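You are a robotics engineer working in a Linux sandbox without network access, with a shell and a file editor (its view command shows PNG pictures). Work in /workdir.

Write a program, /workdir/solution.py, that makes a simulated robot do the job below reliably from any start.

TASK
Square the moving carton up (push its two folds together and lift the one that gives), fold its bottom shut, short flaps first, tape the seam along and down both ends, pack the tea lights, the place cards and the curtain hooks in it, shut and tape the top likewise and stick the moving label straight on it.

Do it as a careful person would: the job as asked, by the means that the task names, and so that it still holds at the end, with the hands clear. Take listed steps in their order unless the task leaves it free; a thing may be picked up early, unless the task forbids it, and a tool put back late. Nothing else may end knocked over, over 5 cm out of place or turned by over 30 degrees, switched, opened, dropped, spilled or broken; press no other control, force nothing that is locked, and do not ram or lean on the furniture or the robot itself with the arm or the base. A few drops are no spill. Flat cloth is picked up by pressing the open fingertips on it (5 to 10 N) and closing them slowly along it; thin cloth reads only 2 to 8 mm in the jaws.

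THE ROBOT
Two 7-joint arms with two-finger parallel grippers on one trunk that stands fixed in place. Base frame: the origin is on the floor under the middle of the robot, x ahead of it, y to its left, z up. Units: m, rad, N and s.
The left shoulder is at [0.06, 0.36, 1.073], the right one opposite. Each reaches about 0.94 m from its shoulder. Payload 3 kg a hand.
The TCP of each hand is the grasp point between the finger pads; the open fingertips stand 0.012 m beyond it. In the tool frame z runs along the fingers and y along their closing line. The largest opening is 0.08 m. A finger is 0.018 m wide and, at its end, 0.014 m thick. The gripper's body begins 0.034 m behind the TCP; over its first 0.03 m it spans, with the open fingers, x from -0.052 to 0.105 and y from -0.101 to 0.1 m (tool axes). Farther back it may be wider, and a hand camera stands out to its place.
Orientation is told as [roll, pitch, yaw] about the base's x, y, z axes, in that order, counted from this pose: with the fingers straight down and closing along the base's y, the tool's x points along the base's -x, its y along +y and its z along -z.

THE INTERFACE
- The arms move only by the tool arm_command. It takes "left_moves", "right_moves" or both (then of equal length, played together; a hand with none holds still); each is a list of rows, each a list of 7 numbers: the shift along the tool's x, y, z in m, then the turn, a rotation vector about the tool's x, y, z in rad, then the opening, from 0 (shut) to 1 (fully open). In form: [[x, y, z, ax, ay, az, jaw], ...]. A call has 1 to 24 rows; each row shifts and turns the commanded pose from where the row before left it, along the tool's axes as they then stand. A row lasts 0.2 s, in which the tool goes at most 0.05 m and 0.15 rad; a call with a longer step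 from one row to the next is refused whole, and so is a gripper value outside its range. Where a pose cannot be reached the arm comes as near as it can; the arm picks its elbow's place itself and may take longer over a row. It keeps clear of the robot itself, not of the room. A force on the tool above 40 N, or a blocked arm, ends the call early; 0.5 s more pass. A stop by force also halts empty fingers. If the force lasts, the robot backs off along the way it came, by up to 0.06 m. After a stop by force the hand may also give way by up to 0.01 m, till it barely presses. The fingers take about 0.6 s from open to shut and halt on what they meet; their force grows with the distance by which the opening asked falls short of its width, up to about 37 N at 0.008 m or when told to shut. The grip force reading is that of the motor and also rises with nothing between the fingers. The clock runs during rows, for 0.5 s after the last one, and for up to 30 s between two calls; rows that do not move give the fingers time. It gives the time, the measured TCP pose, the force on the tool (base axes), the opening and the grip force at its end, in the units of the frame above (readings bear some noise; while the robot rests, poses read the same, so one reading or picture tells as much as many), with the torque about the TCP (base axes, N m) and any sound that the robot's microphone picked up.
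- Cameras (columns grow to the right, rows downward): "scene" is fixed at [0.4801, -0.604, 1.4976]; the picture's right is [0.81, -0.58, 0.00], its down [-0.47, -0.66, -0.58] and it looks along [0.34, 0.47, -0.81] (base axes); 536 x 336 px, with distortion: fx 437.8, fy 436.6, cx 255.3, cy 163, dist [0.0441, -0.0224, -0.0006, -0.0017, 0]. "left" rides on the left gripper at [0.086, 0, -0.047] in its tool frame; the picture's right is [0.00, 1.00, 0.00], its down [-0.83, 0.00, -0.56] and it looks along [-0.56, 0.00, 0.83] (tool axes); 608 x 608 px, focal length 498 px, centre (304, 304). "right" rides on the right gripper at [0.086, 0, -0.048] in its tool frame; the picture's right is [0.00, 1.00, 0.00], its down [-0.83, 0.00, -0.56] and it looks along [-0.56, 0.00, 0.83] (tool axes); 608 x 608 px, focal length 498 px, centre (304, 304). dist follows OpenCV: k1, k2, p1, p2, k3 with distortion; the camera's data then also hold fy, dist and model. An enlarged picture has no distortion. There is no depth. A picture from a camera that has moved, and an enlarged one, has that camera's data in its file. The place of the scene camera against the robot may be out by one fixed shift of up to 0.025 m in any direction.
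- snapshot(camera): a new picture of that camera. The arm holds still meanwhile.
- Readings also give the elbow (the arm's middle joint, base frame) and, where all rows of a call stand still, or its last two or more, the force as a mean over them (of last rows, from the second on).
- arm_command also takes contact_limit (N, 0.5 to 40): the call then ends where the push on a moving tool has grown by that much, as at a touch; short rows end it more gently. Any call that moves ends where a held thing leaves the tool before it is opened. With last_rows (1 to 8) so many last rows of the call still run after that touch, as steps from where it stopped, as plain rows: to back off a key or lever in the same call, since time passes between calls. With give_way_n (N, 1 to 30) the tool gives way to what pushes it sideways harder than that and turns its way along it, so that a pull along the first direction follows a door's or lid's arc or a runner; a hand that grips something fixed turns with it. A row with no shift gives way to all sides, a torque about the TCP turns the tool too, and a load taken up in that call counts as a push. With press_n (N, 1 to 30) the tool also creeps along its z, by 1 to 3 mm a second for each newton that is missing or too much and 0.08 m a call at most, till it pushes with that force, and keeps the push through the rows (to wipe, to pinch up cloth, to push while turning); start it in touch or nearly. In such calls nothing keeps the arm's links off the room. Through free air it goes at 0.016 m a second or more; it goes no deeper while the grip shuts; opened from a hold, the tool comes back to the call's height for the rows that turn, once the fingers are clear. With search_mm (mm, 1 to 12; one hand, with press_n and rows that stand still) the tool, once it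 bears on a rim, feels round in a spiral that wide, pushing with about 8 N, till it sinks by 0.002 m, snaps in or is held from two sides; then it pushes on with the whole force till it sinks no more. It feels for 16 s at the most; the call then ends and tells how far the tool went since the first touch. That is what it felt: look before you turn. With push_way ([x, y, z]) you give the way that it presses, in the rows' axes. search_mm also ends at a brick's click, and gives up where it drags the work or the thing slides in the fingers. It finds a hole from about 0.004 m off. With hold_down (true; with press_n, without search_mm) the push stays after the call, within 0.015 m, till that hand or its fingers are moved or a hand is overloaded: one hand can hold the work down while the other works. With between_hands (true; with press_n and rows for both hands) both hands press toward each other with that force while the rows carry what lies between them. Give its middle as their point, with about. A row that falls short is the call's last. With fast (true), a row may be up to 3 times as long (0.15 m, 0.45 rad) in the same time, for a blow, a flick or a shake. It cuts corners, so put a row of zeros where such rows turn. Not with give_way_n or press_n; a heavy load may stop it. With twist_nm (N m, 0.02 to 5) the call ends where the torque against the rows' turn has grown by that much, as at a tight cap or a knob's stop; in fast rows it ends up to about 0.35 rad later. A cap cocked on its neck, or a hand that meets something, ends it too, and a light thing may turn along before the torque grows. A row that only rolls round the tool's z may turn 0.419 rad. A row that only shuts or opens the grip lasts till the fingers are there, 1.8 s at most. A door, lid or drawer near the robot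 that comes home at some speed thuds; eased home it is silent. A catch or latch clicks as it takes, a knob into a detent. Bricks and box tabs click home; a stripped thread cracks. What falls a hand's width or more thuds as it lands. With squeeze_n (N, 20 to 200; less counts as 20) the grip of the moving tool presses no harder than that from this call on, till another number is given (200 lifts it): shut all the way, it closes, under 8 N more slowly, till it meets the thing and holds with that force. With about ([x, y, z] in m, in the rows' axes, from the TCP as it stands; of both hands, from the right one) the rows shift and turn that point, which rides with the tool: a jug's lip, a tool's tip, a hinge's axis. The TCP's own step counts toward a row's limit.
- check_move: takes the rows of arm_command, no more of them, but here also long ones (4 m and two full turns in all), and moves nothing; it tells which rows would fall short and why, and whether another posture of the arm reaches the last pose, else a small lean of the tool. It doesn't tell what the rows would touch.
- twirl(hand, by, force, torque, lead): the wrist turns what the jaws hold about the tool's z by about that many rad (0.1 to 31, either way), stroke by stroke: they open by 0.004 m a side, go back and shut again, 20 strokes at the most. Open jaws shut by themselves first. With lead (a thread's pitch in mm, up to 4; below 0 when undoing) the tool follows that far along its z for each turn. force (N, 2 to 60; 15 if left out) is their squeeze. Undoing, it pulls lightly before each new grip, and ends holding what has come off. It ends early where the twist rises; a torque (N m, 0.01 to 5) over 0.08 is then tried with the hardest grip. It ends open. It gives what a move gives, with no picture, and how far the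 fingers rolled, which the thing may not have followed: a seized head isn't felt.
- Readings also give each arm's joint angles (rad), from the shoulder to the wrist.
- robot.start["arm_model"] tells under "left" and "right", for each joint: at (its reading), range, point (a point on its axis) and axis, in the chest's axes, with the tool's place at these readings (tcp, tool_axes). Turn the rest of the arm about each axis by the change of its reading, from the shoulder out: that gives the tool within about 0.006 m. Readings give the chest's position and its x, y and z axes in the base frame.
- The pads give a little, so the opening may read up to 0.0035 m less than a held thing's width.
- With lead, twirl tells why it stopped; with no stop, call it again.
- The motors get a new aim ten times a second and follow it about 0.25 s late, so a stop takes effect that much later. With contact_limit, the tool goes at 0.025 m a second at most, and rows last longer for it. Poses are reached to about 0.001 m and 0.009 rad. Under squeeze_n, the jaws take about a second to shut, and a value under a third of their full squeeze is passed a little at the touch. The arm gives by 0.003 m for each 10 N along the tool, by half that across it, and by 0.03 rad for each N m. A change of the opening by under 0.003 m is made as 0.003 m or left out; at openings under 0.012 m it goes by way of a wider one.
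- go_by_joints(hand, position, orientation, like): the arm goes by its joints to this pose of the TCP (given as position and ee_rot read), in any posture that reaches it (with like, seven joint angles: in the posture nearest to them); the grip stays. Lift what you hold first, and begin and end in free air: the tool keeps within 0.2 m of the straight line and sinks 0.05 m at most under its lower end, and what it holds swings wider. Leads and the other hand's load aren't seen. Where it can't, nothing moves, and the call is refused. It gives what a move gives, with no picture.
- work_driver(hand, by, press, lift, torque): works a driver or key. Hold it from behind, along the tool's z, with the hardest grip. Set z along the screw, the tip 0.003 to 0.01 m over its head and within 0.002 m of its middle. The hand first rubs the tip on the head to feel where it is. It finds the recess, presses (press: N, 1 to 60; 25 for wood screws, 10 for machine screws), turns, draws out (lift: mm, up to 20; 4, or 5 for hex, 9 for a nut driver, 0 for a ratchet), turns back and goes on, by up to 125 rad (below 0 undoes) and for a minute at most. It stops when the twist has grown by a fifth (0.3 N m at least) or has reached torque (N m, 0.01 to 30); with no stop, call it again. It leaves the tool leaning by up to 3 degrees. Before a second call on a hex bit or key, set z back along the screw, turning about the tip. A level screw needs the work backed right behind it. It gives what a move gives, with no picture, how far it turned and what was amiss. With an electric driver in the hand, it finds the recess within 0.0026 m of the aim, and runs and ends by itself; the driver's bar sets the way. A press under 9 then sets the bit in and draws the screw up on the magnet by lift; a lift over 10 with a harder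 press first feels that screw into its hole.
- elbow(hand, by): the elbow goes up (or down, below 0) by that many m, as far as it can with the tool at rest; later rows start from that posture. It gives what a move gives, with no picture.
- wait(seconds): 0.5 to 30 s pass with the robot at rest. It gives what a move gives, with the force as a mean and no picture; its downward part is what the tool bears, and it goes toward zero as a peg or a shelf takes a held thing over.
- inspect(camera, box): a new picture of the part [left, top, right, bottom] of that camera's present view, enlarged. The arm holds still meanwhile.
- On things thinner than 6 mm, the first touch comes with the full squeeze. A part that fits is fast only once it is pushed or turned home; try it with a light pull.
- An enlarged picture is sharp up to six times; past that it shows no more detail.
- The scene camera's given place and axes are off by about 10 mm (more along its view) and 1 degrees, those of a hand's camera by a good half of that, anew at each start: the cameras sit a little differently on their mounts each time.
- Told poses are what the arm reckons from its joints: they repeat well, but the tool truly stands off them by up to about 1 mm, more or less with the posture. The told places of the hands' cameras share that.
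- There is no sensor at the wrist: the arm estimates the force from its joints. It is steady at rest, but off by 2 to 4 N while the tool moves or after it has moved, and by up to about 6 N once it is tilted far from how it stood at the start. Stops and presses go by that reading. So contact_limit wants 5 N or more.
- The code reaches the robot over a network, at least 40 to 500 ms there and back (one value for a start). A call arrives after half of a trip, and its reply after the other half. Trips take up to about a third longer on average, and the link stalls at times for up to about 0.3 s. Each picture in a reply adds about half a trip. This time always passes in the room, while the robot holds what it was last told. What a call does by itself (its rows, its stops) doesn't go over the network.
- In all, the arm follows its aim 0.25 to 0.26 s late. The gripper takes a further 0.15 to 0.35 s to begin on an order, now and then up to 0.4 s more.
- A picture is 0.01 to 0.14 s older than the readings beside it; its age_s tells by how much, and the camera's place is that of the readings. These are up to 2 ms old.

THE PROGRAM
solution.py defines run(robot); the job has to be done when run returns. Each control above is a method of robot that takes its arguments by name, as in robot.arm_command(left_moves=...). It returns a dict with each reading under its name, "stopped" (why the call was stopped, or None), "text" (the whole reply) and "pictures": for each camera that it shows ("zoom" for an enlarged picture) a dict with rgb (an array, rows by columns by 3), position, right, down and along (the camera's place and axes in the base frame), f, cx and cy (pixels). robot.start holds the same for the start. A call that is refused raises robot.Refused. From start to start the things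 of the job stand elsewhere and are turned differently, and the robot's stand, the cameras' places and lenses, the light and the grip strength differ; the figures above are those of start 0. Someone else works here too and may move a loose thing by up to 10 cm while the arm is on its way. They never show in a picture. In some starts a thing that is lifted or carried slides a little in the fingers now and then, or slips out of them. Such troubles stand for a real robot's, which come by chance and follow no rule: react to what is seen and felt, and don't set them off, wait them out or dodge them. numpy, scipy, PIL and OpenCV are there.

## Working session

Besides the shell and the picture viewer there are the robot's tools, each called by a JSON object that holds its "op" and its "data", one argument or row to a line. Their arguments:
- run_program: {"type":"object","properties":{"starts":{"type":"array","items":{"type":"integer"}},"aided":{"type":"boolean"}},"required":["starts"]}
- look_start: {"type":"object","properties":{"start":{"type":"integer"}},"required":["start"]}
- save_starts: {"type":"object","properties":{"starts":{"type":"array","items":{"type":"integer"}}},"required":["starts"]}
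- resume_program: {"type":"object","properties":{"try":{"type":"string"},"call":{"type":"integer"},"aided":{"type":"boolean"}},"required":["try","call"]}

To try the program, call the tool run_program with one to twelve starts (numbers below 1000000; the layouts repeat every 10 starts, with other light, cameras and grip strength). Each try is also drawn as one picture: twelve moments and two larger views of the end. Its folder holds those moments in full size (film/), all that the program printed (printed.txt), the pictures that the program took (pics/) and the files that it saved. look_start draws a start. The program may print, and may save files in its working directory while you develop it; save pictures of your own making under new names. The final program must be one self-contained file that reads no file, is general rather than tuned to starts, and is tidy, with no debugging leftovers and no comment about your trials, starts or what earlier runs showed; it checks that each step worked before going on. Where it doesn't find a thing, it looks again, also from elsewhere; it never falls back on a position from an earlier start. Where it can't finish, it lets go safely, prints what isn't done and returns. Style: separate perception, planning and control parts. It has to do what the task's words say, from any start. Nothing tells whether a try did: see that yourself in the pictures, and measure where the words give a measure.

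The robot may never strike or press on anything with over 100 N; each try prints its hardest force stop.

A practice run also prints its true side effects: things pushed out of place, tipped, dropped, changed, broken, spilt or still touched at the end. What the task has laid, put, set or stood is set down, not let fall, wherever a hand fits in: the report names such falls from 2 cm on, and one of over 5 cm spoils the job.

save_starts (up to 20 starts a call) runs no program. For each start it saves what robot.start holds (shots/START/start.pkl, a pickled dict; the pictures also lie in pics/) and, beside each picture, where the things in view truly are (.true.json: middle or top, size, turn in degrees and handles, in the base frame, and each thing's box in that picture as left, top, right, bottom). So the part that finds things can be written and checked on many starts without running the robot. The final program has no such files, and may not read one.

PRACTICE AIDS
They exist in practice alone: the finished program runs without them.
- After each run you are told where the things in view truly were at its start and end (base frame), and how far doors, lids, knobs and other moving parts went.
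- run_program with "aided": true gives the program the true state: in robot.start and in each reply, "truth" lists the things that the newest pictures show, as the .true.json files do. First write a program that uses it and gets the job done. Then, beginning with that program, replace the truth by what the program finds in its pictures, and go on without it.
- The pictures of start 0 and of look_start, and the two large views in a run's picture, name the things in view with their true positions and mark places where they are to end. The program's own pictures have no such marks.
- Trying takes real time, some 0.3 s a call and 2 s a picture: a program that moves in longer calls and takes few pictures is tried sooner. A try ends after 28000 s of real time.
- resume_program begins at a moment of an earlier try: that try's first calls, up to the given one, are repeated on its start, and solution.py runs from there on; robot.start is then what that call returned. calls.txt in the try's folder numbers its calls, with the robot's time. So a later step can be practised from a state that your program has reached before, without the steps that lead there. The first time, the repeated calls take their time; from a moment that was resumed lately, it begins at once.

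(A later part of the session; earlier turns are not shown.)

```bash
cd /workdir; ls dev/src; wc -l dev/src/*; ls runs | tail -5; diff -r dev/src dev/src_113 | head -200
```

```text
0a_geometry.py
0b_models.py
1a_views.py
1b_finders.py
2_planning.py
3_control.py
4_job.py
   152 dev/src/0a_geometry.py
   134 dev/src/0b_models.py
   261 dev/src/1a_views.py
   290 dev/src/1b_finders.py
   494 dev/src/2_planning.py
   168 dev/src/3_control.py
   679 dev/src/4_job.py
  2178 total
113_start106
113_start107
114_start104
115_start104
f104
diff -r dev/src/0a_geometry.py dev/src_113/0a_geometry.py
98,102c98
<     return pose[2, 2] < -0.5
< 
< 
< def on_edge(pose):
<     return abs(pose[2, 2]) < 0.5
---
>     return pose[2, 2] < 0
diff -r dev/src/0b_models.py dev/src_113/0b_models.py
28,31d27
< # How the hub rests when the gun lies on either side, and when it stands on its tail and its roller or its roll.
< GUN_LIES = [shift(z=GUN_HEIGHT), shift(z=GUN_HEIGHT) @ rx(4) @ ry(180),
<             shift(z=TABLE + 0.0595) @ rx(6.8) @ ry(90), shift(z=TABLE + ROLL_RADIUS) @ rx(21.4) @ ry(-90)]
< 
diff -r dev/src/1b_finders.py dev/src_113/1b_finders.py
84c84
<     """The tape gun from the side of its roll, from the side of its steel plate, and on edge."""
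---
>     """The tape gun from the side of its roll, and from the side of its steel plate."""
87,88c87,88
<     red = grid([GRIP_SPOT[0]], (-0.19, -0.22, -0.25, -0.285), 0.017)
<     red_hub = apply(HUB, grid((-0.024, 0.02), (-0.02, 0.02), 0.024))
---
>     red = np.vstack([grid([GRIP_SPOT[0]], (-0.19, -0.22, -0.25, -0.285), 0.017),
>                      apply(HUB, grid((-0.024, 0.02), (-0.02, 0.02), 0.024))])
90c90
<                          colour='red', spots=np.vstack([red, red_hub]))
---
>                          colour='red', spots=red)
92,98c92,94
<     rings = np.vstack([rim, core]) * (1, 1, -1)
<     beside_plate = rings[rings[:, 0, 0] < PLATE[0][0] - 0.004]
<     plate_side = Shape.of([handle], plate, beside_plate, rim[rim[:, 0, 0] > ROLL_CENTRE[0] + 0.025],
<                           colour='red', spots=np.vstack([red, red_hub[:2]]) * (1, 1, -1))
<     standing = Shape.of([handle], plate, beside_plate, rim, core, colour='red', spots=red * (1, 1, 0))
<     standing.solids += [Box(HUB @ rz(turn), (0.076, 0.076, 0.047)) for turn in (0, 30, 60)]
<     return roll_side, plate_side, standing
---
>     beside_plate = np.vstack([rim, core]) * (1, 1, -1)
>     return roll_side, Shape.of([handle], plate, beside_plate[beside_plate[:, 0, 0] < PLATE[0][0] - 0.004],
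>                                rim[rim[:, 0, 0] > ROLL_CENTRE[0] + 0.025], colour='red', spots=red[:6] * (1, 1, -1))
117c113
<           **dict(zip(('tape gun', 'plate side', 'gun on edge'), gun_shapes())),
---
>           **dict(zip(('tape gun', 'plate side'), gun_shapes())),
177,178c173,174
<     """The cameras' mounts, the scene and the flat carton; the things are first found with rough mounts."""
<     rough, roughly = mounts_by_features(views), partial(find, views, least=0.2)
---
>     """The cameras' mounts, the scene and the flat carton."""
>     rough = mounts_by_features(views)
180,181c176,177
<     board = roughly('board', shift(0.8, 0.15, BOARD_TOP - BOARD_SIZE[2] / 2), 0.22, 30)
<     label = roughly('label', board @ shift(0.08, 0, LABEL_HEIGHT - board[2, 3]), 0.1, 25)
---
>     board = find(views, 'board', shift(0.8, 0.15, BOARD_TOP - BOARD_SIZE[2] / 2), 0.2, 25)
>     label = find(views, 'label', board @ shift(0.08, 0, LABEL_HEIGHT - board[2, 3]), 0.1, 25)
184,185c180,181
<              'tape gun': roughly('tape gun', shift(0.9, -0.55, GUN_HEIGHT) @ rz(-90), 0.25, 55),
<              'flat carton': roughly('flat carton', shift(0.75, -0.24, TABLE), 0.2, 35)}
---
>              'tape gun': find(views, 'tape gun', shift(0.9, -0.5, GUN_HEIGHT) @ rz(-90), 0.22, 55),
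>              'flat carton': find(views, 'flat carton', shift(0.75, -0.2, TABLE), 0.16, 22)}
187c183
<         poses[name] = roughly(name, board @ shift(-0.06, 0, (BOARD_SIZE[2] + size[2]) / 2), 0.17, 90, others)
---
>         poses[name] = find(views, name, board @ shift(-0.06, 0, (BOARD_SIZE[2] + size[2]) / 2), 0.17, 90, others)
190,191d185
<     for name, pose in poses.items():
<         require(views, name, SHAPES[name].at(pose), () if name == 'label' else others, 0.5)
231c225
<     side = 'gun on edge' if on_edge(guess) else 'plate side' if upside_down(guess) else 'tape gun'
---
>     side, least = ('plate side', 0.42) if upside_down(guess) else ('tape gun', 0.58)
233c227
<     hub = find(views, 'tape gun', guess @ HUB, reach, turn, others, shape, 0.58 if side == 'tape gun' else 0.42)
---
>     hub = find(views, 'tape gun', guess @ HUB, reach, turn, others, shape, least)
238c232
<     """The gun anywhere on the right half of the table, turned any way and with any side up."""
---
>     """The gun anywhere on the right half of the table, turned any way and with either side up."""
240c234
<     for lie in GUN_LIES:
---
>     for lie in (np.eye(4), rx(4) @ ry(180)):
242c236
<             found.append(find_gun(views, shift(0.76, -0.48) @ lie @ inv(HUB), 0.4, 180, others))
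---
>             found.append(find_gun(views, shift(0.76, -0.48, GUN_HEIGHT) @ lie @ inv(HUB), 0.4, 180, others))
diff -r dev/src/2_planning.py dev/src_113/2_planning.py
291,298d290
< def tipping_way(top, side, travel):
<     """Shut fingertips beside the top of a standing thing and past it, as steep as the right arm's reach allows."""
<     outward = unit((top - SHOULDER['right']) * (1, 1, 0))
<     ways = [[frame(top + across * side) @ pointing(outward * sin(lean) - Z * cos(lean), -outward) @ shift(z=-TIP)
<              for across in (-0.06, travel)] for lean in span(10, 50, 5)]
<     return max(ways, key=lambda way: min(0.025, *(reach_margin('right', raised(pose, 0.04)) for pose in way)))
< 
< 
diff -r dev/src/4_job.py dev/src_113/4_job.py
188,196d187
<     def tip_over(self, top, side, travel):
<         """Push a thing that stands on edge slowly to one side, till it lies flat again."""
<         beside, beyond = tipping_way(top, side, travel)
<         self.arms.swing('right', raised(beside, 0.04) @ shift(z=-0.22))
<         self.arms.move(right=raised(beside, 0.04), jaws={'right': 0.0})
<         self.arms.lower(right=beside)
<         self.arms.move(right=beyond, speed=0.004, hold=3)
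<         self.arms.move(right=raised(beyond, 0.04) @ shift(z=-0.22))
< 
339,340c330
<             along = wrap(heading(gun @ rz(90)), 180)
<             self.arms.swing('right', viewpoint(apply(gun, (-0.05, -0.13, 0)), along, 58, 0.36))
---
>             self.arms.swing('right', viewpoint(apply(gun, (-0.05, -0.13, 0)), wrap(heading(gun) + 90, 180), 58, 0.36))
370,378d359
<     def tip_gun_over(self):
<         """Tip the gun, which stands on edge, onto its plate."""
<         gun = self.scene.gun
<         hub, side = place(gun @ HUB), -gun[:3, 2]
<         self.tip_over(hub + 0.04 * Z, side, 0.05)
<         self.scene.gun = shift(*(hub + 0.09 * side)[:2], GUN_HEIGHT) @ rz(heading(gun @ rz(90)) - 90) @ inv(HUB)
<         self.see_gun()
<         ensure(not on_edge(self.scene.gun), 'the gun still stands on edge')
< 
404,405d384
<             if on_edge(self.scene.gun):
<                 self.tip_gun_over()
```

View /workdir/v/a.png

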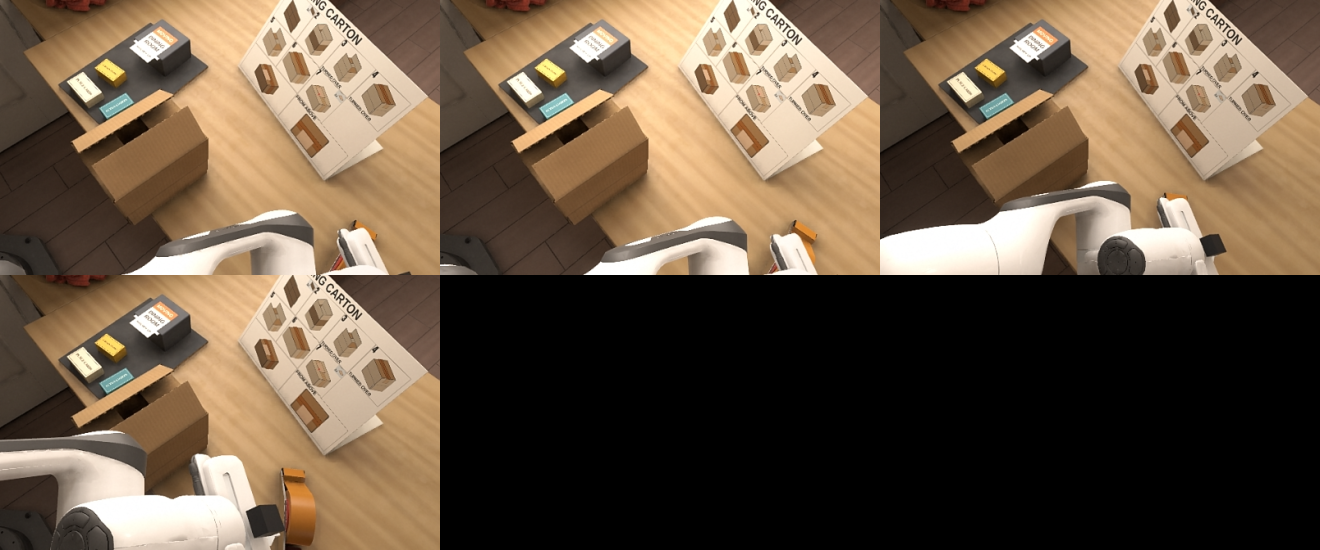

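```bash
cd /workdir; cat dev/src/4_job.py | sed -n 1,345p
```

```text
# ---------------------------------------------------------------------------
# The job
# ---------------------------------------------------------------------------

# Viewpoints (target, azimuth, pitch, distance) that cover the table between them.
SURVEY = [{'left': ((0.76, 0.10, 0.76), 0, 58, 0.52), 'right': ((0.76, -0.42, 0.76), -35, 55, 0.48)},
          {'left': ((0.76, 0.12, 0.76), 40, 55, 0.45), 'right': ((0.78, -0.34, 0.76), 0, 56, 0.55)},
          {'left': ((0.70, 0.13, 0.76), 0, 60, 0.29), 'right': ((0.80, -0.50, 0.76), 0, 60, 0.29)},
          {'left': ((0.74, 0.02, 0.76), -50, 70, 0.46), 'right': ((0.74, -0.25, 0.76), 50, 70, 0.48)},
          {'left': ((0.86, -0.05, 0.80), -20, 45, 0.52), 'right': ((0.86, -0.28, 0.80), 20, 45, 0.52)},
          {'left': ((0.78, -0.05, 0.76), -55, 44, 0.55), 'right': ((0.78, -0.25, 0.76), 55, 44, 0.55)}]
GUN_SEARCH = [((0.70, -0.62, 0.76), 0, 65, 0.56), ((0.72, -0.42, 0.76), 30, 65, 0.56),
              ((0.84, -0.32, 0.76), 70, 58, 0.56)]
LOOKOUTS = (55, 47), (35, 55), (70, 55)  # azimuth and pitch
ASIDE = shift(0.45, 0.5, 1.15) @ down(-X)
SAFE_HEIGHT = TABLE + 0.32
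SPLAYED = {LEFT: -28, RIGHT: -28}
SHUT = dict.fromkeys(FLAPS, 90)
SETTING_TIME = 20  # s: a fold that is held springs back less
ATTEMPTS = 6


def ensure(condition, complaint):
    if not condition:
        raise Trouble(complaint)


class Job:
    """The steps of the job. Each checks its outcome and can be begun again after a mishap."""

    def __init__(self, robot):
        self.arms = Arms(robot)
        self.mount = {hand: np.eye(4) for hand in HANDS}
        self.scene = self.flat = self.carton = None
        self.work = self.standing_spot = self.gun_home = self.gun_aside = None
        self.gun_grip, self.weakness = GUN_GRIP, 0.0
        self.taken = {}  # for each hand that holds a thing, the pose at which it can put it back
        self.packed = {}  # the packs in the carton and their sizes as they lie
        self.has_label = False
        self.failures = 0

    def steps(self):
        def closing(side):
            return [(f'fold the far short {side} flap', partial(self.crease, FAR)),
                    (f'fold the near short {side} flap', partial(self.crease, NEAR)),
                    (f'catch the short {side} flaps under a long one', self.tuck_short_flaps),
                    (f'fold the long {side} flaps', self.fold_long_flaps),
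                    (f'tape the {side}', self.tape)]

        return [('look round', self.survey),
                ('make room for the carton', self.make_room),
                ('square the carton up', self.square_up),
                ('bring the carton to the working place', partial(self.keep_at_work, 0.012)),
                *closing('bottom'),
                ('lay the tape gun aside', lambda: self.lay_gun(self.gun_aside)),
                ('turn the carton over', self.turn_over),
                ('spread the long flaps', self.splay),
                *((f'pack the {name}', partial(self.pack, name)) for name in PACK_SIZES),
                *closing('top'),
                ('put the tape gun back', lambda: self.lay_gun(self.gun_home)),
                ('stick the label on', self.label)]

    def do(self):
        steps = self.steps()
        for index, (name, step) in enumerate(steps):
            if not self.persist(name, step):
                self.give_up()
                print('Not done:', '; '.join(name for name, _ in steps[index:]))
                return
        print('The carton is packed, taped and labelled.')

    def persist(self, name, step):
        """Do a step, going back to a safe start after each mishap; tell whether it worked."""
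        self.failures = 0
        while self.failures < ATTEMPTS:
            try:
                if self.failures:
                    self.recover()
                    if self.carton:
                        self.see_carton()
                step()
                return True
            except Trouble as trouble:
                print(f'Could not {name}: {trouble}')
                self.failures += 1
                self.has_label &= not isinstance(trouble, Slipped)
        return False

    def recover(self):
        """Bring both hands clear of everything and put back what they still hold, except for the label."""
        arms = self.arms
        with suppress(Trouble):
            if 'right' in self.taken and not points_down(arms.aim['right']):
                self.lift_gun()  # while the left hand may still be holding the carton
        for hand in HANDS:
            with suppress(Trouble):
                if norm(arms.force(hand)) > 15:
                    arms.move(**{hand: frame(0.01 * unit(arms.force(hand))) @ arms.aim[hand]}, speed=0.005, slack=None)
            with suppress(Trouble):
                if hand not in self.taken:
                    arms.grip(hand, np.clip((arms.gap(hand) + 0.016) / OPENING, arms.jaw[hand], 1))
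                    arms.move(**{hand: arms.aim[hand] @ shift(z=-0.025)}, speed=0.01, slack=0.05)
        for hand in HANDS:
            with suppress(Trouble):
                lift = max(SAFE_HEIGHT - arms.aim[hand][2, 3], 0)
                arms.move(**{hand: raised(arms.aim[hand], lift)}, speed=0.02, slack=0.05)
        for hand, pose in list(self.taken.items()):
            with suppress(Trouble):
                if arms.gap(hand) > 0.005:
                    if hand == 'right' and not points_down(arms.aim[hand]):
                        self.withdraw_gun()
                    self.set_down(hand, pose)
                elif not self.has_label:
                    del self.taken[hand]

    def give_up(self):
        self.recover()
        for hand, pose in list(self.taken.items()):
            with suppress(Trouble):
                self.set_down(hand, pose)

    # -- looking

    def look(self, *hands, scale=1.0):
        state = {hand: (self.arms.pose(hand), self.arms.gap(hand)) for hand in HANDS}
        return [View(self.arms.picture(hand), hand, state, self.mount[hand], scale) for hand in hands or HANDS]

    def seek(self, finder, target, hands=HANDS):
        """Look for a thing from one lookout after another, till the finder finds it."""
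        complaint = 'no lookout is within reach'
        for lookout in LOOKOUTS:
            try:
                with suppress(OutOfReach):
                    for hand in hands[::-1]:
                        self.arms.swing(hand, vantage(hand, target, *lookout))
                    return finder(self.look(*hands))
            except NotSeen as miss:
                complaint = str(miss)
        raise NotSeen(complaint)

    def at_work(self, finder, hands=HANDS):
        return self.seek(finder, place(self.work) + 0.14 * Z, hands)

    def see_carton(self, flaps=None):
        """Find the carton again, some of its flaps being expected at new angles."""
        self.carton = self.at_work(partial(find_carton, guess=self.carton.folded(flaps or {})))
        return self.carton

    def carton_boxes(self):
        return self.carton.boxes() if self.carton else []

    def glance(self, held_flaps):
        """Find the carton's place again with the left camera, while the right hand is at work."""
        found = self.at_work(partial(find_carton, guess=self.carton.folded(held_flaps)), ['left'])
        self.carton = replace(found, upper=self.carton.upper)

    def survey(self):
        views = []
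        for spots in SURVEY:
            self.arms.together([{hand: viewpoint(target, azimuth - 5 * SIDE[hand] * self.failures, pitch, distance)
                                 for hand, (target, azimuth, pitch, distance) in spots.items()}], hold=1)
            views += self.look()
        self.mount, self.scene, self.flat = find_all(views)
        self.work = plan_work_place(self.scene)
        self.standing_spot = plan_standing_spot(self.work, self.scene)

    # -- taking and setting down

    def take(self, hand, name, least, most):
        """Shut the fingers on a thing whose thickness lies between two bounds."""
        ensure(least <= self.arms.grip(hand, 0.0) <= most, f'the fingers missed the {name}')
        self.taken[hand] = self.arms.aim[hand]

    def let_go(self, hand, room=0.02):
        self.arms.grip(hand, min((self.arms.gap(hand) + room) / OPENING, 1))
        del self.taken[hand]

    def set_down(self, hand, pose):
        arms = self.arms
        height = np.clip(arms.aim[hand][2, 3] - pose[2, 3], 0.02, 0.26)
        above = raised(pose, height)
        way = turning_way(hand, arms.aim[hand], above) if points_down(arms.aim[hand]) else [above]
        arms.move(**{hand: [*way, raised(pose, min(height, 0.03))]}, speed=0.025, turn_speed=6)
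        arms.move(**{hand: raised(pose, -0.002)}, speed=0.005, hold=1, contact_limit=10)
        self.let_go(hand)
        arms.move(**{hand: raised(pose, 0.2)}, slack=0.02)

    def tip_over(self, top, side, travel):
        """Push a thing that stands on edge slowly to one side, till it lies flat again."""
        beside, beyond = tipping_way(top, side, travel)
        self.arms.swing('right', raised(beside, 0.04) @ shift(z=-0.22))
        self.arms.move(right=raised(beside, 0.04), jaws={'right': 0.0})
        self.arms.lower(right=beside)
        self.arms.move(right=beyond, speed=0.004, hold=3)
        self.arms.move(right=raised(beyond, 0.04) @ shift(z=-0.22))

    # -- squaring up

    def see_flat(self):
        self.flat = self.seek(lambda views: find(views, 'flat carton', self.flat, 0.12, 20), place(self.flat))

    def drag_flat(self, goal):
        arms, press = self.arms, shift(z=0.014) @ down(-X)
        arms.swing('right', raised(self.flat @ press, 0.15))
        arms.move(right=raised(self.flat @ press, 0.02), jaws={'right': 1.0})
        arms.move(right=self.flat @ press, speed=0.005, hold=6, press_n=8)
        held = inv(self.flat) @ arms.aim['right']
        arms.move(right=goal @ held, speed=0.008, turn_speed=2.5, press_n=8)
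        arms.move(right=raised(arms.aim['right'], 0.15), speed=0.02)
        self.flat = goal

    def make_room(self):
        """Slide the gun aside and the flat carton to where both hands get at its folds."""
        self.see_flat()
        goal = plan_flat_place(self.flat, self.scene)
        self.gun_aside = plan_gun_place(self.scene, [self.flat, goal], self.standing_spot, self.work)
        if apart(self.gun_aside, self.scene.gun)[0] > 0.005:
            self.lay_gun(self.gun_aside, 0.004)
            self.see_flat()
        for _ in range(3):
            if min(flat_margins(self.flat, self.scene)) > -0.007:
                return
            self.drag_flat(goal)
            self.see_flat()
        ensure(min(flat_margins(self.flat, self.scene)) > -0.012, 'the hands would not get at the folds')

    def pinch_flat(self):
        """Push the two folds together and lift the one that gives."""
        arms, flat, wide = self.arms, self.flat, FLAT_WIDTH + 0.011
        for hand, pose in flat_grip(flat, wide + 0.01, height=0.14).items():
            arms.swing(hand, pose)
        arms.together([flat_grip(flat, wide, height=0.016)], speed=0.03, jaws={'left': 0.6, 'right': 0.0}, hold=3)
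        arms.trim()
        found = find(self.look(scale=0.5), 'flat carton', flat, 0.01, 3, least=0.28)
        ensure(abs(apply(inv(flat), place(found))[1]) < 0.007, 'it has been moved')
        arms.lower(**flat_grip(flat, wide))
        arms.together([flat_grip(flat, SQUEEZED)], speed=0.003)
        arms.require_squeeze(7)
        arms.together([flat_grip(flat, PINCHED, lift=0.085)], speed=0.003)

    def open_and_stand(self):
        """Open the pinched carton past square, lift it, roll it onto its flaps and set it down."""
        arms, flat, spot = self.arms, self.flat, self.standing_spot
        path = [rocking_grip(flat, *station) for station in OPENING_STATIONS]
        for part in (path[:5], path[5:8], path[8:]):
            arms.together(part, speed=0.008, turn_speed=3, hold=1)
        arms.require_squeeze(5)
        firm = diagonal(OVERFOLD) - FIRM
        middle = flat @ shift(y=np.mean([apply(inv(flat), place(pose))[1] for pose in path[-1].values()]))
        arms.together([level_grip(middle, 0.2, firm, 0)], speed=0.008, turn_speed=3)
        arms.together([level_grip(spot, ROLLING_HEIGHT, firm, 0)], speed=0.015, turn_speed=4)
        arms.together([level_grip(spot, ROLLING_HEIGHT, firm, roll) for roll in span(10, 90, 10)], turn_speed=5)
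        arms.together([level_grip(spot, STANDING + 0.003, firm)], speed=0.012, hold=2)
        self.carton = Carton(spot @ shift(z=STANDING) @ rz(51), corner=100)
        arms.together([level_grip(spot, STANDING + 0.001, RELEASED)], speed=0.008, hold=2)
        arms.together([level_grip(spot, STANDING + 0.06, RELEASED + 0.01),
                       level_grip(spot, STANDING + 0.2, RELEASED + 0.03, 60)], slack=0.05)

    def square_up(self):
        if self.carton is None:
            if self.failures:
                self.make_room()
            self.pinch_flat()
            self.open_and_stand()
        ensure(abs(self.see_carton().corner - 90) < 20, 'it does not stay square')

    def keep_at_work(self, slack):
        """If the carton stands off the working place, slide it there by its right flap."""
        arms = self.arms
        goal = raised(self.work, self.carton.pose[2, 3] - TABLE)
        for slides_left in (3, 2, 1, 0):
            carton = self.carton
            distance, angle = apart(carton.pose, goal)
            if distance < slack and angle < 300 * slack:
                return
            ensure(slides_left, 'the carton does not stay at the working place')
            grip = carton.flap_box(RIGHT).pose @ shift(z=0.015) @ down(-X)
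            arms.move(right=[grip @ shift(z=-0.09), grip], jaws={'right': 0.5})
            arms.grip('right', 0.0)
            held = inv(carton.pose) @ grip
            arms.move(right=[between(carton.pose, goal, share) @ held for share in span(0, 1, 0.15)],
                      speed=0.015, turn_speed=4.5, hold=2)
            self.carton = replace(carton, pose=goal)
            arms.grip('right', 0.5)
            arms.move(right=arms.aim['right'] @ shift(z=-0.1))
            self.see_carton()

    # -- flaps

    def crease(self, flap):
        approach, arc = crease_path(self.carton, flap)
        self.arms.move(right=approach, jaws={'right': 0.0})
        self.arms.move(right=arc, speed=0.008)
        self.arms.wait(SETTING_TIME)
        self.arms.move(right=raised(arc[-1], 0.15), speed=0.025)
        ensure(self.see_carton({flap: 59}).upper[flap] > 45, 'it stands up again')

    def tuck_short_flaps(self):
        """Hold the short flaps down and catch them under the left long flap."""
        self.keep_at_work(0.025)
        arms, face = self.arms, self.carton.face
        arms.move(right=[short_flap_hold(face, 0.15), short_flap_hold(face, 0.06)], jaws={'right': 1.0})
        arms.move(right=short_flap_hold(face), speed=0.008, hold=2)
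        self.glance({NEAR: 90, FAR: 90})
        face = self.carton.face
        approach = beside_long_flap(face, 'left')
        push = [long_flap_push(face, 'left', angle) for angle in span(self.carton.upper[LEFT] - 10, 75, 5)]
        arms.move(left=approach, jaws={'left': 0.0})
        arms.move(left=push, speed=0.008)
        arms.wait(SETTING_TIME)
        arms.move(left=[long_flap_push(face, 'left', angle) for angle in (45, 20)] + approach[::-1], speed=0.02)
        arms.move(right=[fingertips(face, 0, -0.015, 0.03, -27), fingertips(face, 0, -0.025, 0.15, -27)], speed=0.02)
        ensure(self.see_carton({NEAR: 86, FAR: 86, LEFT: 38}).upper[LEFT] > 25, 'the long flap stands up again')

    def fold_long_flaps(self):
        """Press the left long flap flat, which holds the carton, and push the right one over."""
        if self.carton.upper[RIGHT] < 20:
            self.keep_at_work(0.02)
        arms, face, (left, right) = self.arms, self.carton.face, self.carton.upper[LEFT:]
        above = [raised(long_flap_press(face, left, 0.03), 0.08), long_flap_press(face, left, 0.015)]
        press = [long_flap_press(face, angle) for angle in span(left, 90, 5)]
        arms.move(left=above, jaws={'left': 0.6})
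        arms.move(left=press + [long_flap_press(face, 90, -0.0025)], speed=0.006, hold=2)
        face = face @ shift(-0.02)
        approach = beside_long_flap(face, 'right')
        arms.move(right=approach, jaws={'right': 0.0})
        arms.move(right=[long_flap_push(face, 'right', angle) for angle in span(right - 10, 88, 5)], speed=0.008)
        arms.wait(SETTING_TIME)
        arms.move(right=[long_flap_push(face, 'right', angle) for angle in (60, 45, 25)] + approach[::-1], speed=0.02)
        arms.move(left=press[::-2] + above[::-1], speed=0.015)
        ensure(min(self.see_carton({LEFT: 50, RIGHT: 50}).upper[LEFT:]) > 40, 'they stand up again')

    # -- the tape gun

    def see_gun(self):
        """Look at the gun from close by, after searching the table if it is not where it was."""
        def close_up():
            gun = self.scene.gun
            along = wrap(heading(gun @ rz(90)), 180)
            self.arms.swing('right', viewpoint(apply(gun, (-0.05, -0.13, 0)), along, 58, 0.36))
            return find_gun(self.look('right'), gun, 0.12, 30)[0]

        self.arms.grip('right', 0.8)
        try:
            self.scene.gun = close_up()
```

```bash
cd /workdir; cat dev/src/4_job.py | sed -n 345,680p
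```

```text
            self.scene.gun = close_up()
        except (NotSeen, OutOfReach):
            views = []
            for target, azimuth, pitch, distance in GUN_SEARCH:
                self.arms.swing('right', viewpoint(target, azimuth - 4 * self.failures, pitch, distance))
                views += self.look('right')
            self.scene.gun = find_stray_gun(views, self.carton_boxes())
            with suppress(OutOfReach):
                self.scene.gun = close_up()

    def take_gun(self, grip):
        arms, pose = self.arms, self.scene.gun @ grip
        arms.move(right=[*turning_way('right', arms.aim['right'], raised(pose, 0.22)), raised(pose, 0.05)])
        arms.lower(right=pose)
        self.take('right', 'tape gun', 0.019, 0.025)
        self.gun_grip, self.weakness = grip, weakness(arms.grip_force('right'))
        if self.gun_home is None:
            self.gun_home = self.scene.gun
        arms.move(right=raised(pose, 0.02), speed=0.005)

    def take_gun_somehow(self, grips):
        grips = [grip for grip in grips if can_take_gun(self.scene.gun, grip, self.carton_boxes())]
        ensure(grips, 'the hand cannot get at the gun')
        self.take_gun(grips[0])

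    def tip_gun_over(self):
        """Tip the gun, which stands on edge, onto its plate."""
        gun = self.scene.gun
        hub, side = place(gun @ HUB), -gun[:3, 2]
        self.tip_over(hub + 0.04 * Z, side, 0.05)
        self.scene.gun = shift(*(hub + 0.09 * side)[:2], GUN_HEIGHT) @ rz(heading(gun @ rz(90)) - 90) @ inv(HUB)
        self.see_gun()
        ensure(not on_edge(self.scene.gun), 'the gun still stands on edge')

    def turn_gun_over(self):
        """Lift the gun by its tail, so that it swings between the fingers, and lay it down the other way up."""
        arms = self.arms
        self.take_gun_somehow(TAIL_GRIPS)
        arms.move(right=raised(self.taken['right'], HANGING), speed=0.015)
        self.scene.gun = shift(self.scene.table_edge + 0.22, self.work[1, 3] - 0.3, GUN_HEIGHT) @ rz(-45)
        swing, descent = laying_over(self.scene.gun, self.gun_grip)
        self.taken['right'] = descent[-1]
        arms.move(right=[*turning_way('right', arms.aim['right'], swing[0]), *swing], speed=0.02, turn_speed=5)
        arms.move(right=descent, speed=0.01, hold=1)
        self.let_go('right')
        arms.move(right=raised(descent[-1], 0.2))
        self.see_gun()
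        ensure(not upside_down(self.scene.gun), 'the gun still lies upside down')

    def lay_gun(self, goal, slack=0.02):
        """Lay the gun down at a place, from the hand or from where it lies."""
        def lies_within(limit):
            self.see_gun()
            distance, angle = apart(self.scene.gun @ GUN_GRIP, goal @ GUN_GRIP)
            return distance < limit and angle < 10

        if 'right' not in self.taken:
            if lies_within(slack):
                return
            if on_edge(self.scene.gun):
                self.tip_gun_over()
            if upside_down(self.scene.gun):
                self.turn_gun_over()
            self.take_gun_somehow([grip for grip in GUN_GRIPS if can_take_gun(goal, grip)])
            if self.carton:
                self.arms.move(right=raised(self.taken['right'], 0.25), speed=0.025, slack=0.02)
        self.scene.gun = goal
        self.set_down('right', goal @ self.gun_grip)
        ensure(lies_within(0.02), 'it does not lie in its place')

    def gun(self, x, height, slant, twist=0.0, creep=0.0):
        """The right hand's pose for a station of the gun."""
        return gun_at(self.carton.face, x, height, slant) @ shift(y=-creep) @ self.gun_grip @ rz(twist)

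    def check_gun_grip(self):
        """Look from the left at how the gun sits in the right hand, and allow for it."""
        arms = self.arms
        arms.grip('left', 1.0)
        arms.swing('left', viewpoint(apply(self.carton.face, (0.08, 0, 0.11)), -42, 29, 0.42))
        self.gun_grip = inv(find_held_gun(self.look('left'), arms.pose('right'), GUN_GRIP)) @ arms.pose('right')
        self.taken['right'] = self.scene.gun @ self.gun_grip
        distance, angle = apart(self.gun_grip, GUN_GRIP)
        ensure(distance < 0.015 and angle < 10, 'the gun has slid too far in the fingers')

    def lift_gun(self):
        """Raise the gun till its roller is well over the carton, even if it hangs askew in the jaws."""
        hand = self.arms.aim['right']
        height = place(inv(self.carton.face) @ hand @ inv(self.gun_grip))[2]
        self.arms.move(right=raised(hand, max(0.09 - height, 0)), speed=0.015, slack=0.02)

    def withdraw_gun(self):
        """Bring the gun out to the right, the arm in its usual posture."""
        arms = self.arms
        arms.move(right=shift(y=-0.2) @ self.gun(0.0, 0.09, 40), speed=0.03, slack=0.02)
        arms.swing('right', raised(arms.aim['right'], 0.02))

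    # -- taping

    def draw_gun(self, stations):
        """Roll the gun through some stations and tell what was heard."""
        path = [self.gun(*station) for station in stations]
        self.arms.move(right=path, speed=0.004, turn_speed=3, hold=1, slack=None)
        return self.arms.listen()

    def start_tape(self):
        """While the left hand holds the long flaps shut, roll the tape up the far end and onto the seam."""
        arms, face = self.arms, self.carton.face
        first = min(*self.carton.upper[LEFT:], 42)
        arms.move(left=[shift(y=0.08) @ long_flap_hold(face, first, 0.07)[0], long_flap_hold(face, first, 0.05),
                        long_flap_hold(face, first, 0.012)])
        shutting = [long_flap_hold(face, angle) for angle in span(first, 90, 8)]
        arms.move(left=[*shutting, long_flap_hold(face, 90, -0.008)], speed=0.005, hold=2)
        arms.move(right=[self.gun(*station) for station in TAPE_APPROACH], speed=0.02)
        arms.listen()
        touch = self.draw_gun(TAPE_TOUCH)
        # With the roller held by the wall, the hand takes out a droop, lest the gun's tail catch on the camera.
        self.gun_grip = between(self.gun_grip, frame(place(self.gun_grip), GUN_GRIP[:3, :3]), self.weakness)
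        start, wall, edge = map(self.draw_gun, far_strokes(self.weakness))
        ensure(pry(arms.gap('right')) < 23, 'the roller is caught behind the edge')
        arms.move(left=[long_flap_hold(face, 90, 0.05), shift(y=0.1) @ long_flap_hold(face, 90, 0.12)[0]], speed=0.03)
        return all('rip' in heard for heard in (touch + start, wall, edge)) and 'snap' not in edge

    def finish_tape(self):
        """While the left hand holds the carton, roll the tape along the seam and down the near end, and part it."""
        arms, face = self.arms, self.carton.face
        arms.move(left=[shift(y=0.08) @ side_hold(face, 0.1), side_hold(face, 0.02)], jaws={'left': 1.0})
        arms.move(left=side_hold(face, -0.009), speed=0.005, hold=2)
        *seam, edge = map(self.draw_gun, seam_strokes(self.weakness))
        ensure(pry(arms.gap('right')) < 6, 'the gun hangs askew in the jaws')
        wall = self.draw_gun(near_stroke(self.weakness))
        arms.move(right=[self.gun(*station) for station in TAPE_PARTING], speed=0.012, hold=2)
        ensure('snap' in wall + arms.listen(), 'the tape did not part')
        arms.move(left=[side_hold(face, 0.03), shift(y=0.08) @ side_hold(face, 0.1)])
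        return all('rip' in heard for heard in (*seam, wall)) and not any('snap' in heard for heard in (*seam, edge))

    def tape(self):
        """Tape is heard to rip off the roll wherever it sticks, and to snap where the strip ends."""
        arms = self.arms
        self.see_gun()
        gun = self.scene.gun
        if apart(gun, self.gun_aside)[1] > 45 or not can_take_gun(gun, GUN_GRIP, self.carton.boxes()):
            self.lay_gun(self.gun_aside)
        self.take_gun(GUN_GRIP)
        arms.move(right=raised(arms.aim['right'], 0.18), speed=0.025)
        arms.move(right=[shift(y=-0.15) @ self.gun(0.08, 0.12, 40), self.gun(END + 0.012, 0.08, 75),
                         self.gun(END + 0.012, 0.08, UPRIGHT)], speed=0.03, turn_speed=6, hold=1)
        self.check_gun_grip()
        self.glance({})
        started = self.start_tape()
        with suppress(NotSeen):
            self.glance(SHUT)
        finished = self.finish_tape()
        self.carton = self.carton.folded(SHUT)
        self.withdraw_gun()
        ensure(started and finished, 'the strip did not stick all the way')
        self.glance({})
        self.at_work(lambda views: find(views, 'tape', self.carton.top, 0.012, 2), ['left'])

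    # -- turning over

    def roll_twice(self):
        """Two quarter turns between both hands; the carton rests on its end in between."""
        arms, work, tight = self.arms, self.work, -0.006
        ground = self.carton.pose @ shift(z=-STANDING)
        arms.together([wall_grip(ground, 0, *offsets) for offsets in ((0.1, 0.04), (0, 0.03), (0, 0.008))],
                      jaws=dict.fromkeys(HANDS, 0.5))
        arms.together([wall_grip(ground, 0, 0, tight)], speed=0.005, hold=2)
        arms.require_squeeze(7)
        arms.together([wall_grip(ground, 0, 0.012, tight), wall_grip(work, 0, 0.012, tight)], speed=0.01)
        first_turn = [wall_grip(work, roll, 0.012, tight) for roll in span(10, 90, 10)]
        arms.together([*first_turn, wall_grip(work, 90, 0, tight)], speed=0.01, turn_speed=6, hold=2)
        arms.together([wall_grip(work, 90, 0, 0.012)], speed=0.01)
        arms.together([wall_grip(work, 90, 0, 0.012, True)])
        arms.together([wall_grip(work, 90, 0, tight, True)], speed=0.005, hold=2)
        arms.require_squeeze(7)
        second_turn = [wall_grip(work, roll, 0.012, tight, True) for roll in span(90, 180, 10)]
        arms.together(second_turn, speed=0.01, turn_speed=6)
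        self.carton = Carton(work @ shift(z=CLOSED), self.carton.corner, lower=self.carton.upper)
        arms.together([wall_grip(work, 180, 0, tight, True)], speed=0.005, hold=2)
        arms.together([wall_grip(work, 180, 0, 0.02, True)], speed=0.01)
        arms.together([wall_grip(work, 180, 0.18, 0.04, True)])

    def turn_over(self):
        if not any(self.see_carton().lower):
            self.roll_twice()
            self.see_carton()

    # -- packing

    def splay(self):
        """Bend the long flaps outward, so that the hand fits into the carton."""
        self.bring_near('tea lights')
        arms, face = self.arms, self.see_carton().face
        arms.together([splay_grip(face, *spot) for spot in ((0.1, 0.16), (0.055, 0.11), (0.055, 0.06))],
                      jaws=dict.fromkeys(HANDS, 0.0))
        outward = (0.08, 0.06), (0.10, 0.056), (0.115, 0.048), (0.128, 0.036)
        arms.together([splay_grip(face, *spot) for spot in outward], speed=0.01, hold=2)
        arms.together([splay_grip(face, 0.10, 0.06), splay_grip(face, 0.10, 0.16)], speed=0.02)
        ensure(max(self.see_carton(SPLAYED).upper[LEFT:]) < -15, 'they spring back')

    def see_packs(self, wanted):
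        """Find the wanted pack again, and the others as far as they show."""
        packs, board, others = self.scene.packs, self.scene.board, [feeder_box(self.scene.label), *self.carton.boxes()]

        def near_their_places(views):
            for name in packs.keys() - {wanted}:
                with suppress(NotSeen):
                    packs[name] = find_pack(views, name, packs[name], 0.12, 90, others)
            return require_footing(find_pack(views, wanted, packs[wanted], 0.12, 90, others), board)

        middle = apply(board.pose, (-0.09, 0, 0))
        try:
            packs[wanted] = self.seek(near_their_places, middle, ['left'])
        except NotSeen:
            middle = (middle + place(self.work)) / 2
            packs[wanted] = self.seek(lambda views: find_stray_pack(views, wanted, middle, board, others), middle)

    def pick(self, name, hand, pose):
        """Take a pack, after a look from close above, and make sure that it sits in the grip as planned."""
        arms, seen = self.arms, self.scene.packs[name]
        if hand == 'right':
            arms.swing('left', ASIDE)
        else:
            arms.swing('right', vantage('right', place(self.work) + 0.14 * Z, *LOOKOUTS[0]))
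        arms.swing(hand, raised(pose, 0.22))
        arms.move(**{hand: raised(pose, 0.085)}, jaws={hand: 1.0}, hold=1)
        pack = self.scene.packs[name] = find_pack(self.look(hand, scale=0.4), name, seen, 0.06, 45, ())
        ensure(apart(pack.pose, seen.pose)[0] < 0.012, f'the {name} have been moved')
        pose, width = pack.pose @ inv(seen.pose) @ pose, pack.size[1]
        arms.move(**{hand: (raised(pose, 0.04), (width + 0.02) / OPENING)}, speed=0.015)
        arms.lower(**{hand: pose})
        self.take(hand, name, width - 0.004, width + 0.003 + 0.02 * abs(pose[2, 1]))
        held = find_gripped_pack(self.look(hand, scale=0.25), name, pack)
        ensure(abs(apply(inv(pack.pose), place(held))[0]) < 0.012, f'the {name} are off the middle of the grip')

    def bring_near(self, name):
        """See to it that the right hand can take a pack from beside the spread flaps, and tell that grasp."""
        for relays_left in (2, 1, 0):
            self.see_packs(name)
            others, flaps = self.scene.obstacles(without=name), self.carton.folded(SPLAYED).boxes()
            grasp = plan_grasp(STOWING_GRASPS, self.scene.packs[name], others + flaps)
            if grasp:
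                return grasp
            room = 0.003 - 0.002 * self.failures
            grasp = plan_grasp(ALL_GRASPS, self.scene.packs[name], others + self.carton.boxes(), room)
            ensure(grasp and relays_left, f'the hands cannot get at the {name}')
            self.pick(name, *grasp)
            hand, pack = grasp[0], self.scene.packs[name]
            goal = plan_relay(hand, pack, self.taken[hand], self.scene.board, others[1:] + flaps)
            self.arms.move(**{hand: raised(self.taken[hand], 0.11)}, speed=0.025)
            self.set_down(hand, goal.pose @ inv(pack.pose) @ self.taken[hand])
            self.scene.packs[name] = goal

    def stow(self, name, under):
        arms, size = self.arms, self.scene.packs[name].size
        path = stow_path(self.carton, size, under)
        above = raised(self.taken['right'], path[0][2, 3] - self.taken['right'][2, 3])
        arms.move(right=[above, *turning_way('right', above, path[0])], speed=0.03, turn_speed=6)
        arms.move(right=path[1:], speed=0.01, turn_speed=4.5, hold=1)
        self.let_go('right', 0.009)
        arms.move(right=[path[-1] @ shift(z=-0.018), *path[-3::-1]], speed=0.015, turn_speed=6)

    def lies_inside(self, name, under):
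        """Whether the pack shows in the carton, at its near end or on the pile in its middle."""
        size = self.scene.packs[name].size
        spot = shift(-0.065 if under is None else 0, 0, PLY / 2 - SHORT_HINGE + (under or 0) + size[2] / 2)
        guess = Box(self.carton.pose @ spot @ rz(90), size)
        with suppress(NotSeen):
            return bool(self.at_work(lambda views: find_pack(views, name, guess, 0.07, 90, self.carton.boxes())))
        return False

    def pack(self, name):
        """The first pack goes to the near end; the others are piled up in the middle, where the hand fits."""
        under = sum(size[2] - 0.002 for size in list(self.packed.values())[1:]) if self.packed else None
        if not (self.failures and self.lies_inside(name, under)):
            self.pick(name, *self.bring_near(name))
            self.stow(name, under)
            self.see_carton()
            ensure(self.lies_inside(name, under), 'they do not show in the carton')
        self.packed[name] = self.scene.packs.pop(name).size

    # -- labelling

    def peel_label(self):
        arms = self.arms
        lookout = viewpoint(place(self.scene.label), -20 - 10 * self.failures, 46, 0.3)
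        arms.move(left=lookout, jaws={'left': 1.0}, hold=1)
        self.scene.label = find(self.look('left', scale=0.7), 'label', self.scene.label, 0.1, 25)
        end = self.scene.label @ shift(-LABEL_SIZE[0] / 2)
        arms.move(left=[label_grip(end, -0.025, 0.1), label_grip(end, -0.025, 0)], jaws={'left': 0.35})
        arms.move(left=label_grip(end, 0.011, 0), speed=0.01)
        arms.move(left=(label_grip(end, 0.011, 0.006), 0.0), speed=0.002)
        self.take('left', 'label', 0.0001, 0.012)
        self.has_label = True
        arms.move(left=label_grip(end, 0.068, 0.115, 48), speed=0.005)
        arms.move(left=label_grip(end, 0.0, 0.2), speed=0.025)

    def lay_label(self, surface):
        """Lay the label's free end down, pin it with the right hand and let the other end go."""
        arms = self.arms
        arms.move(left=[label_grip(surface, 0.006, 0.14), label_grip(surface, 0.006, 0.095)], speed=0.025, hold=2)
        arms.swing('right', label_dab(surface @ shift(y=-0.2), 0.05, 0.1))
        arms.move(left=[label_grip(surface, *spot) for spot in LABEL_LAYING], speed=0.005, hold=2)
        arms.move(right=[label_dab(surface, 0.05, 0.05), label_dab(surface, 0.03, 0.01)],
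                  jaws={'right': 0.4}, speed=0.03)
        arms.move(right=label_dab(surface, 0.03, -0.004), speed=0.004, hold=2)
        del self.taken['left']
        self.has_label = False
        arms.move(left=[(label_grip(surface, -0.037, 0.026), 0.1), (label_grip(surface, -0.036, 0.03), 0.2)],
                  speed=0.005, hold=3)
        arms.move(left=label_grip(surface, -0.065, 0.03), speed=0.003)
        arms.move(left=[shift(y=0.15) @ label_grip(surface, -0.065, 0.04),
                        shift(y=0.22) @ label_grip(surface, -0.065, 0.14)], speed=0.03)
        arms.swing('left', ASIDE)

    def press_label(self, surface):
        arms = self.arms
        for x in (0.045, 0.015, -0.015, -0.045):
            arms.move(right=[raised(arms.aim['right'], 0.012), label_dab(surface, x, 0.008)], speed=0.015)
            arms.move(right=label_dab(surface, x, -0.004), speed=0.004, hold=1)
        arms.move(right=raised(arms.aim['right'], 0.15))

    def label(self):
        surface = self.see_carton().top @ LABEL_PLACE
        if not self.has_label:
            self.peel_label()
        self.lay_label(surface)
        self.press_label(surface)
        stuck = self.at_work(lambda views: find(views, 'label', surface, 0.04, 20))
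        if apart(stuck, surface)[1] > 5:
            print('The label is not quite straight.')


def run(robot):
    Job(robot).do()
```

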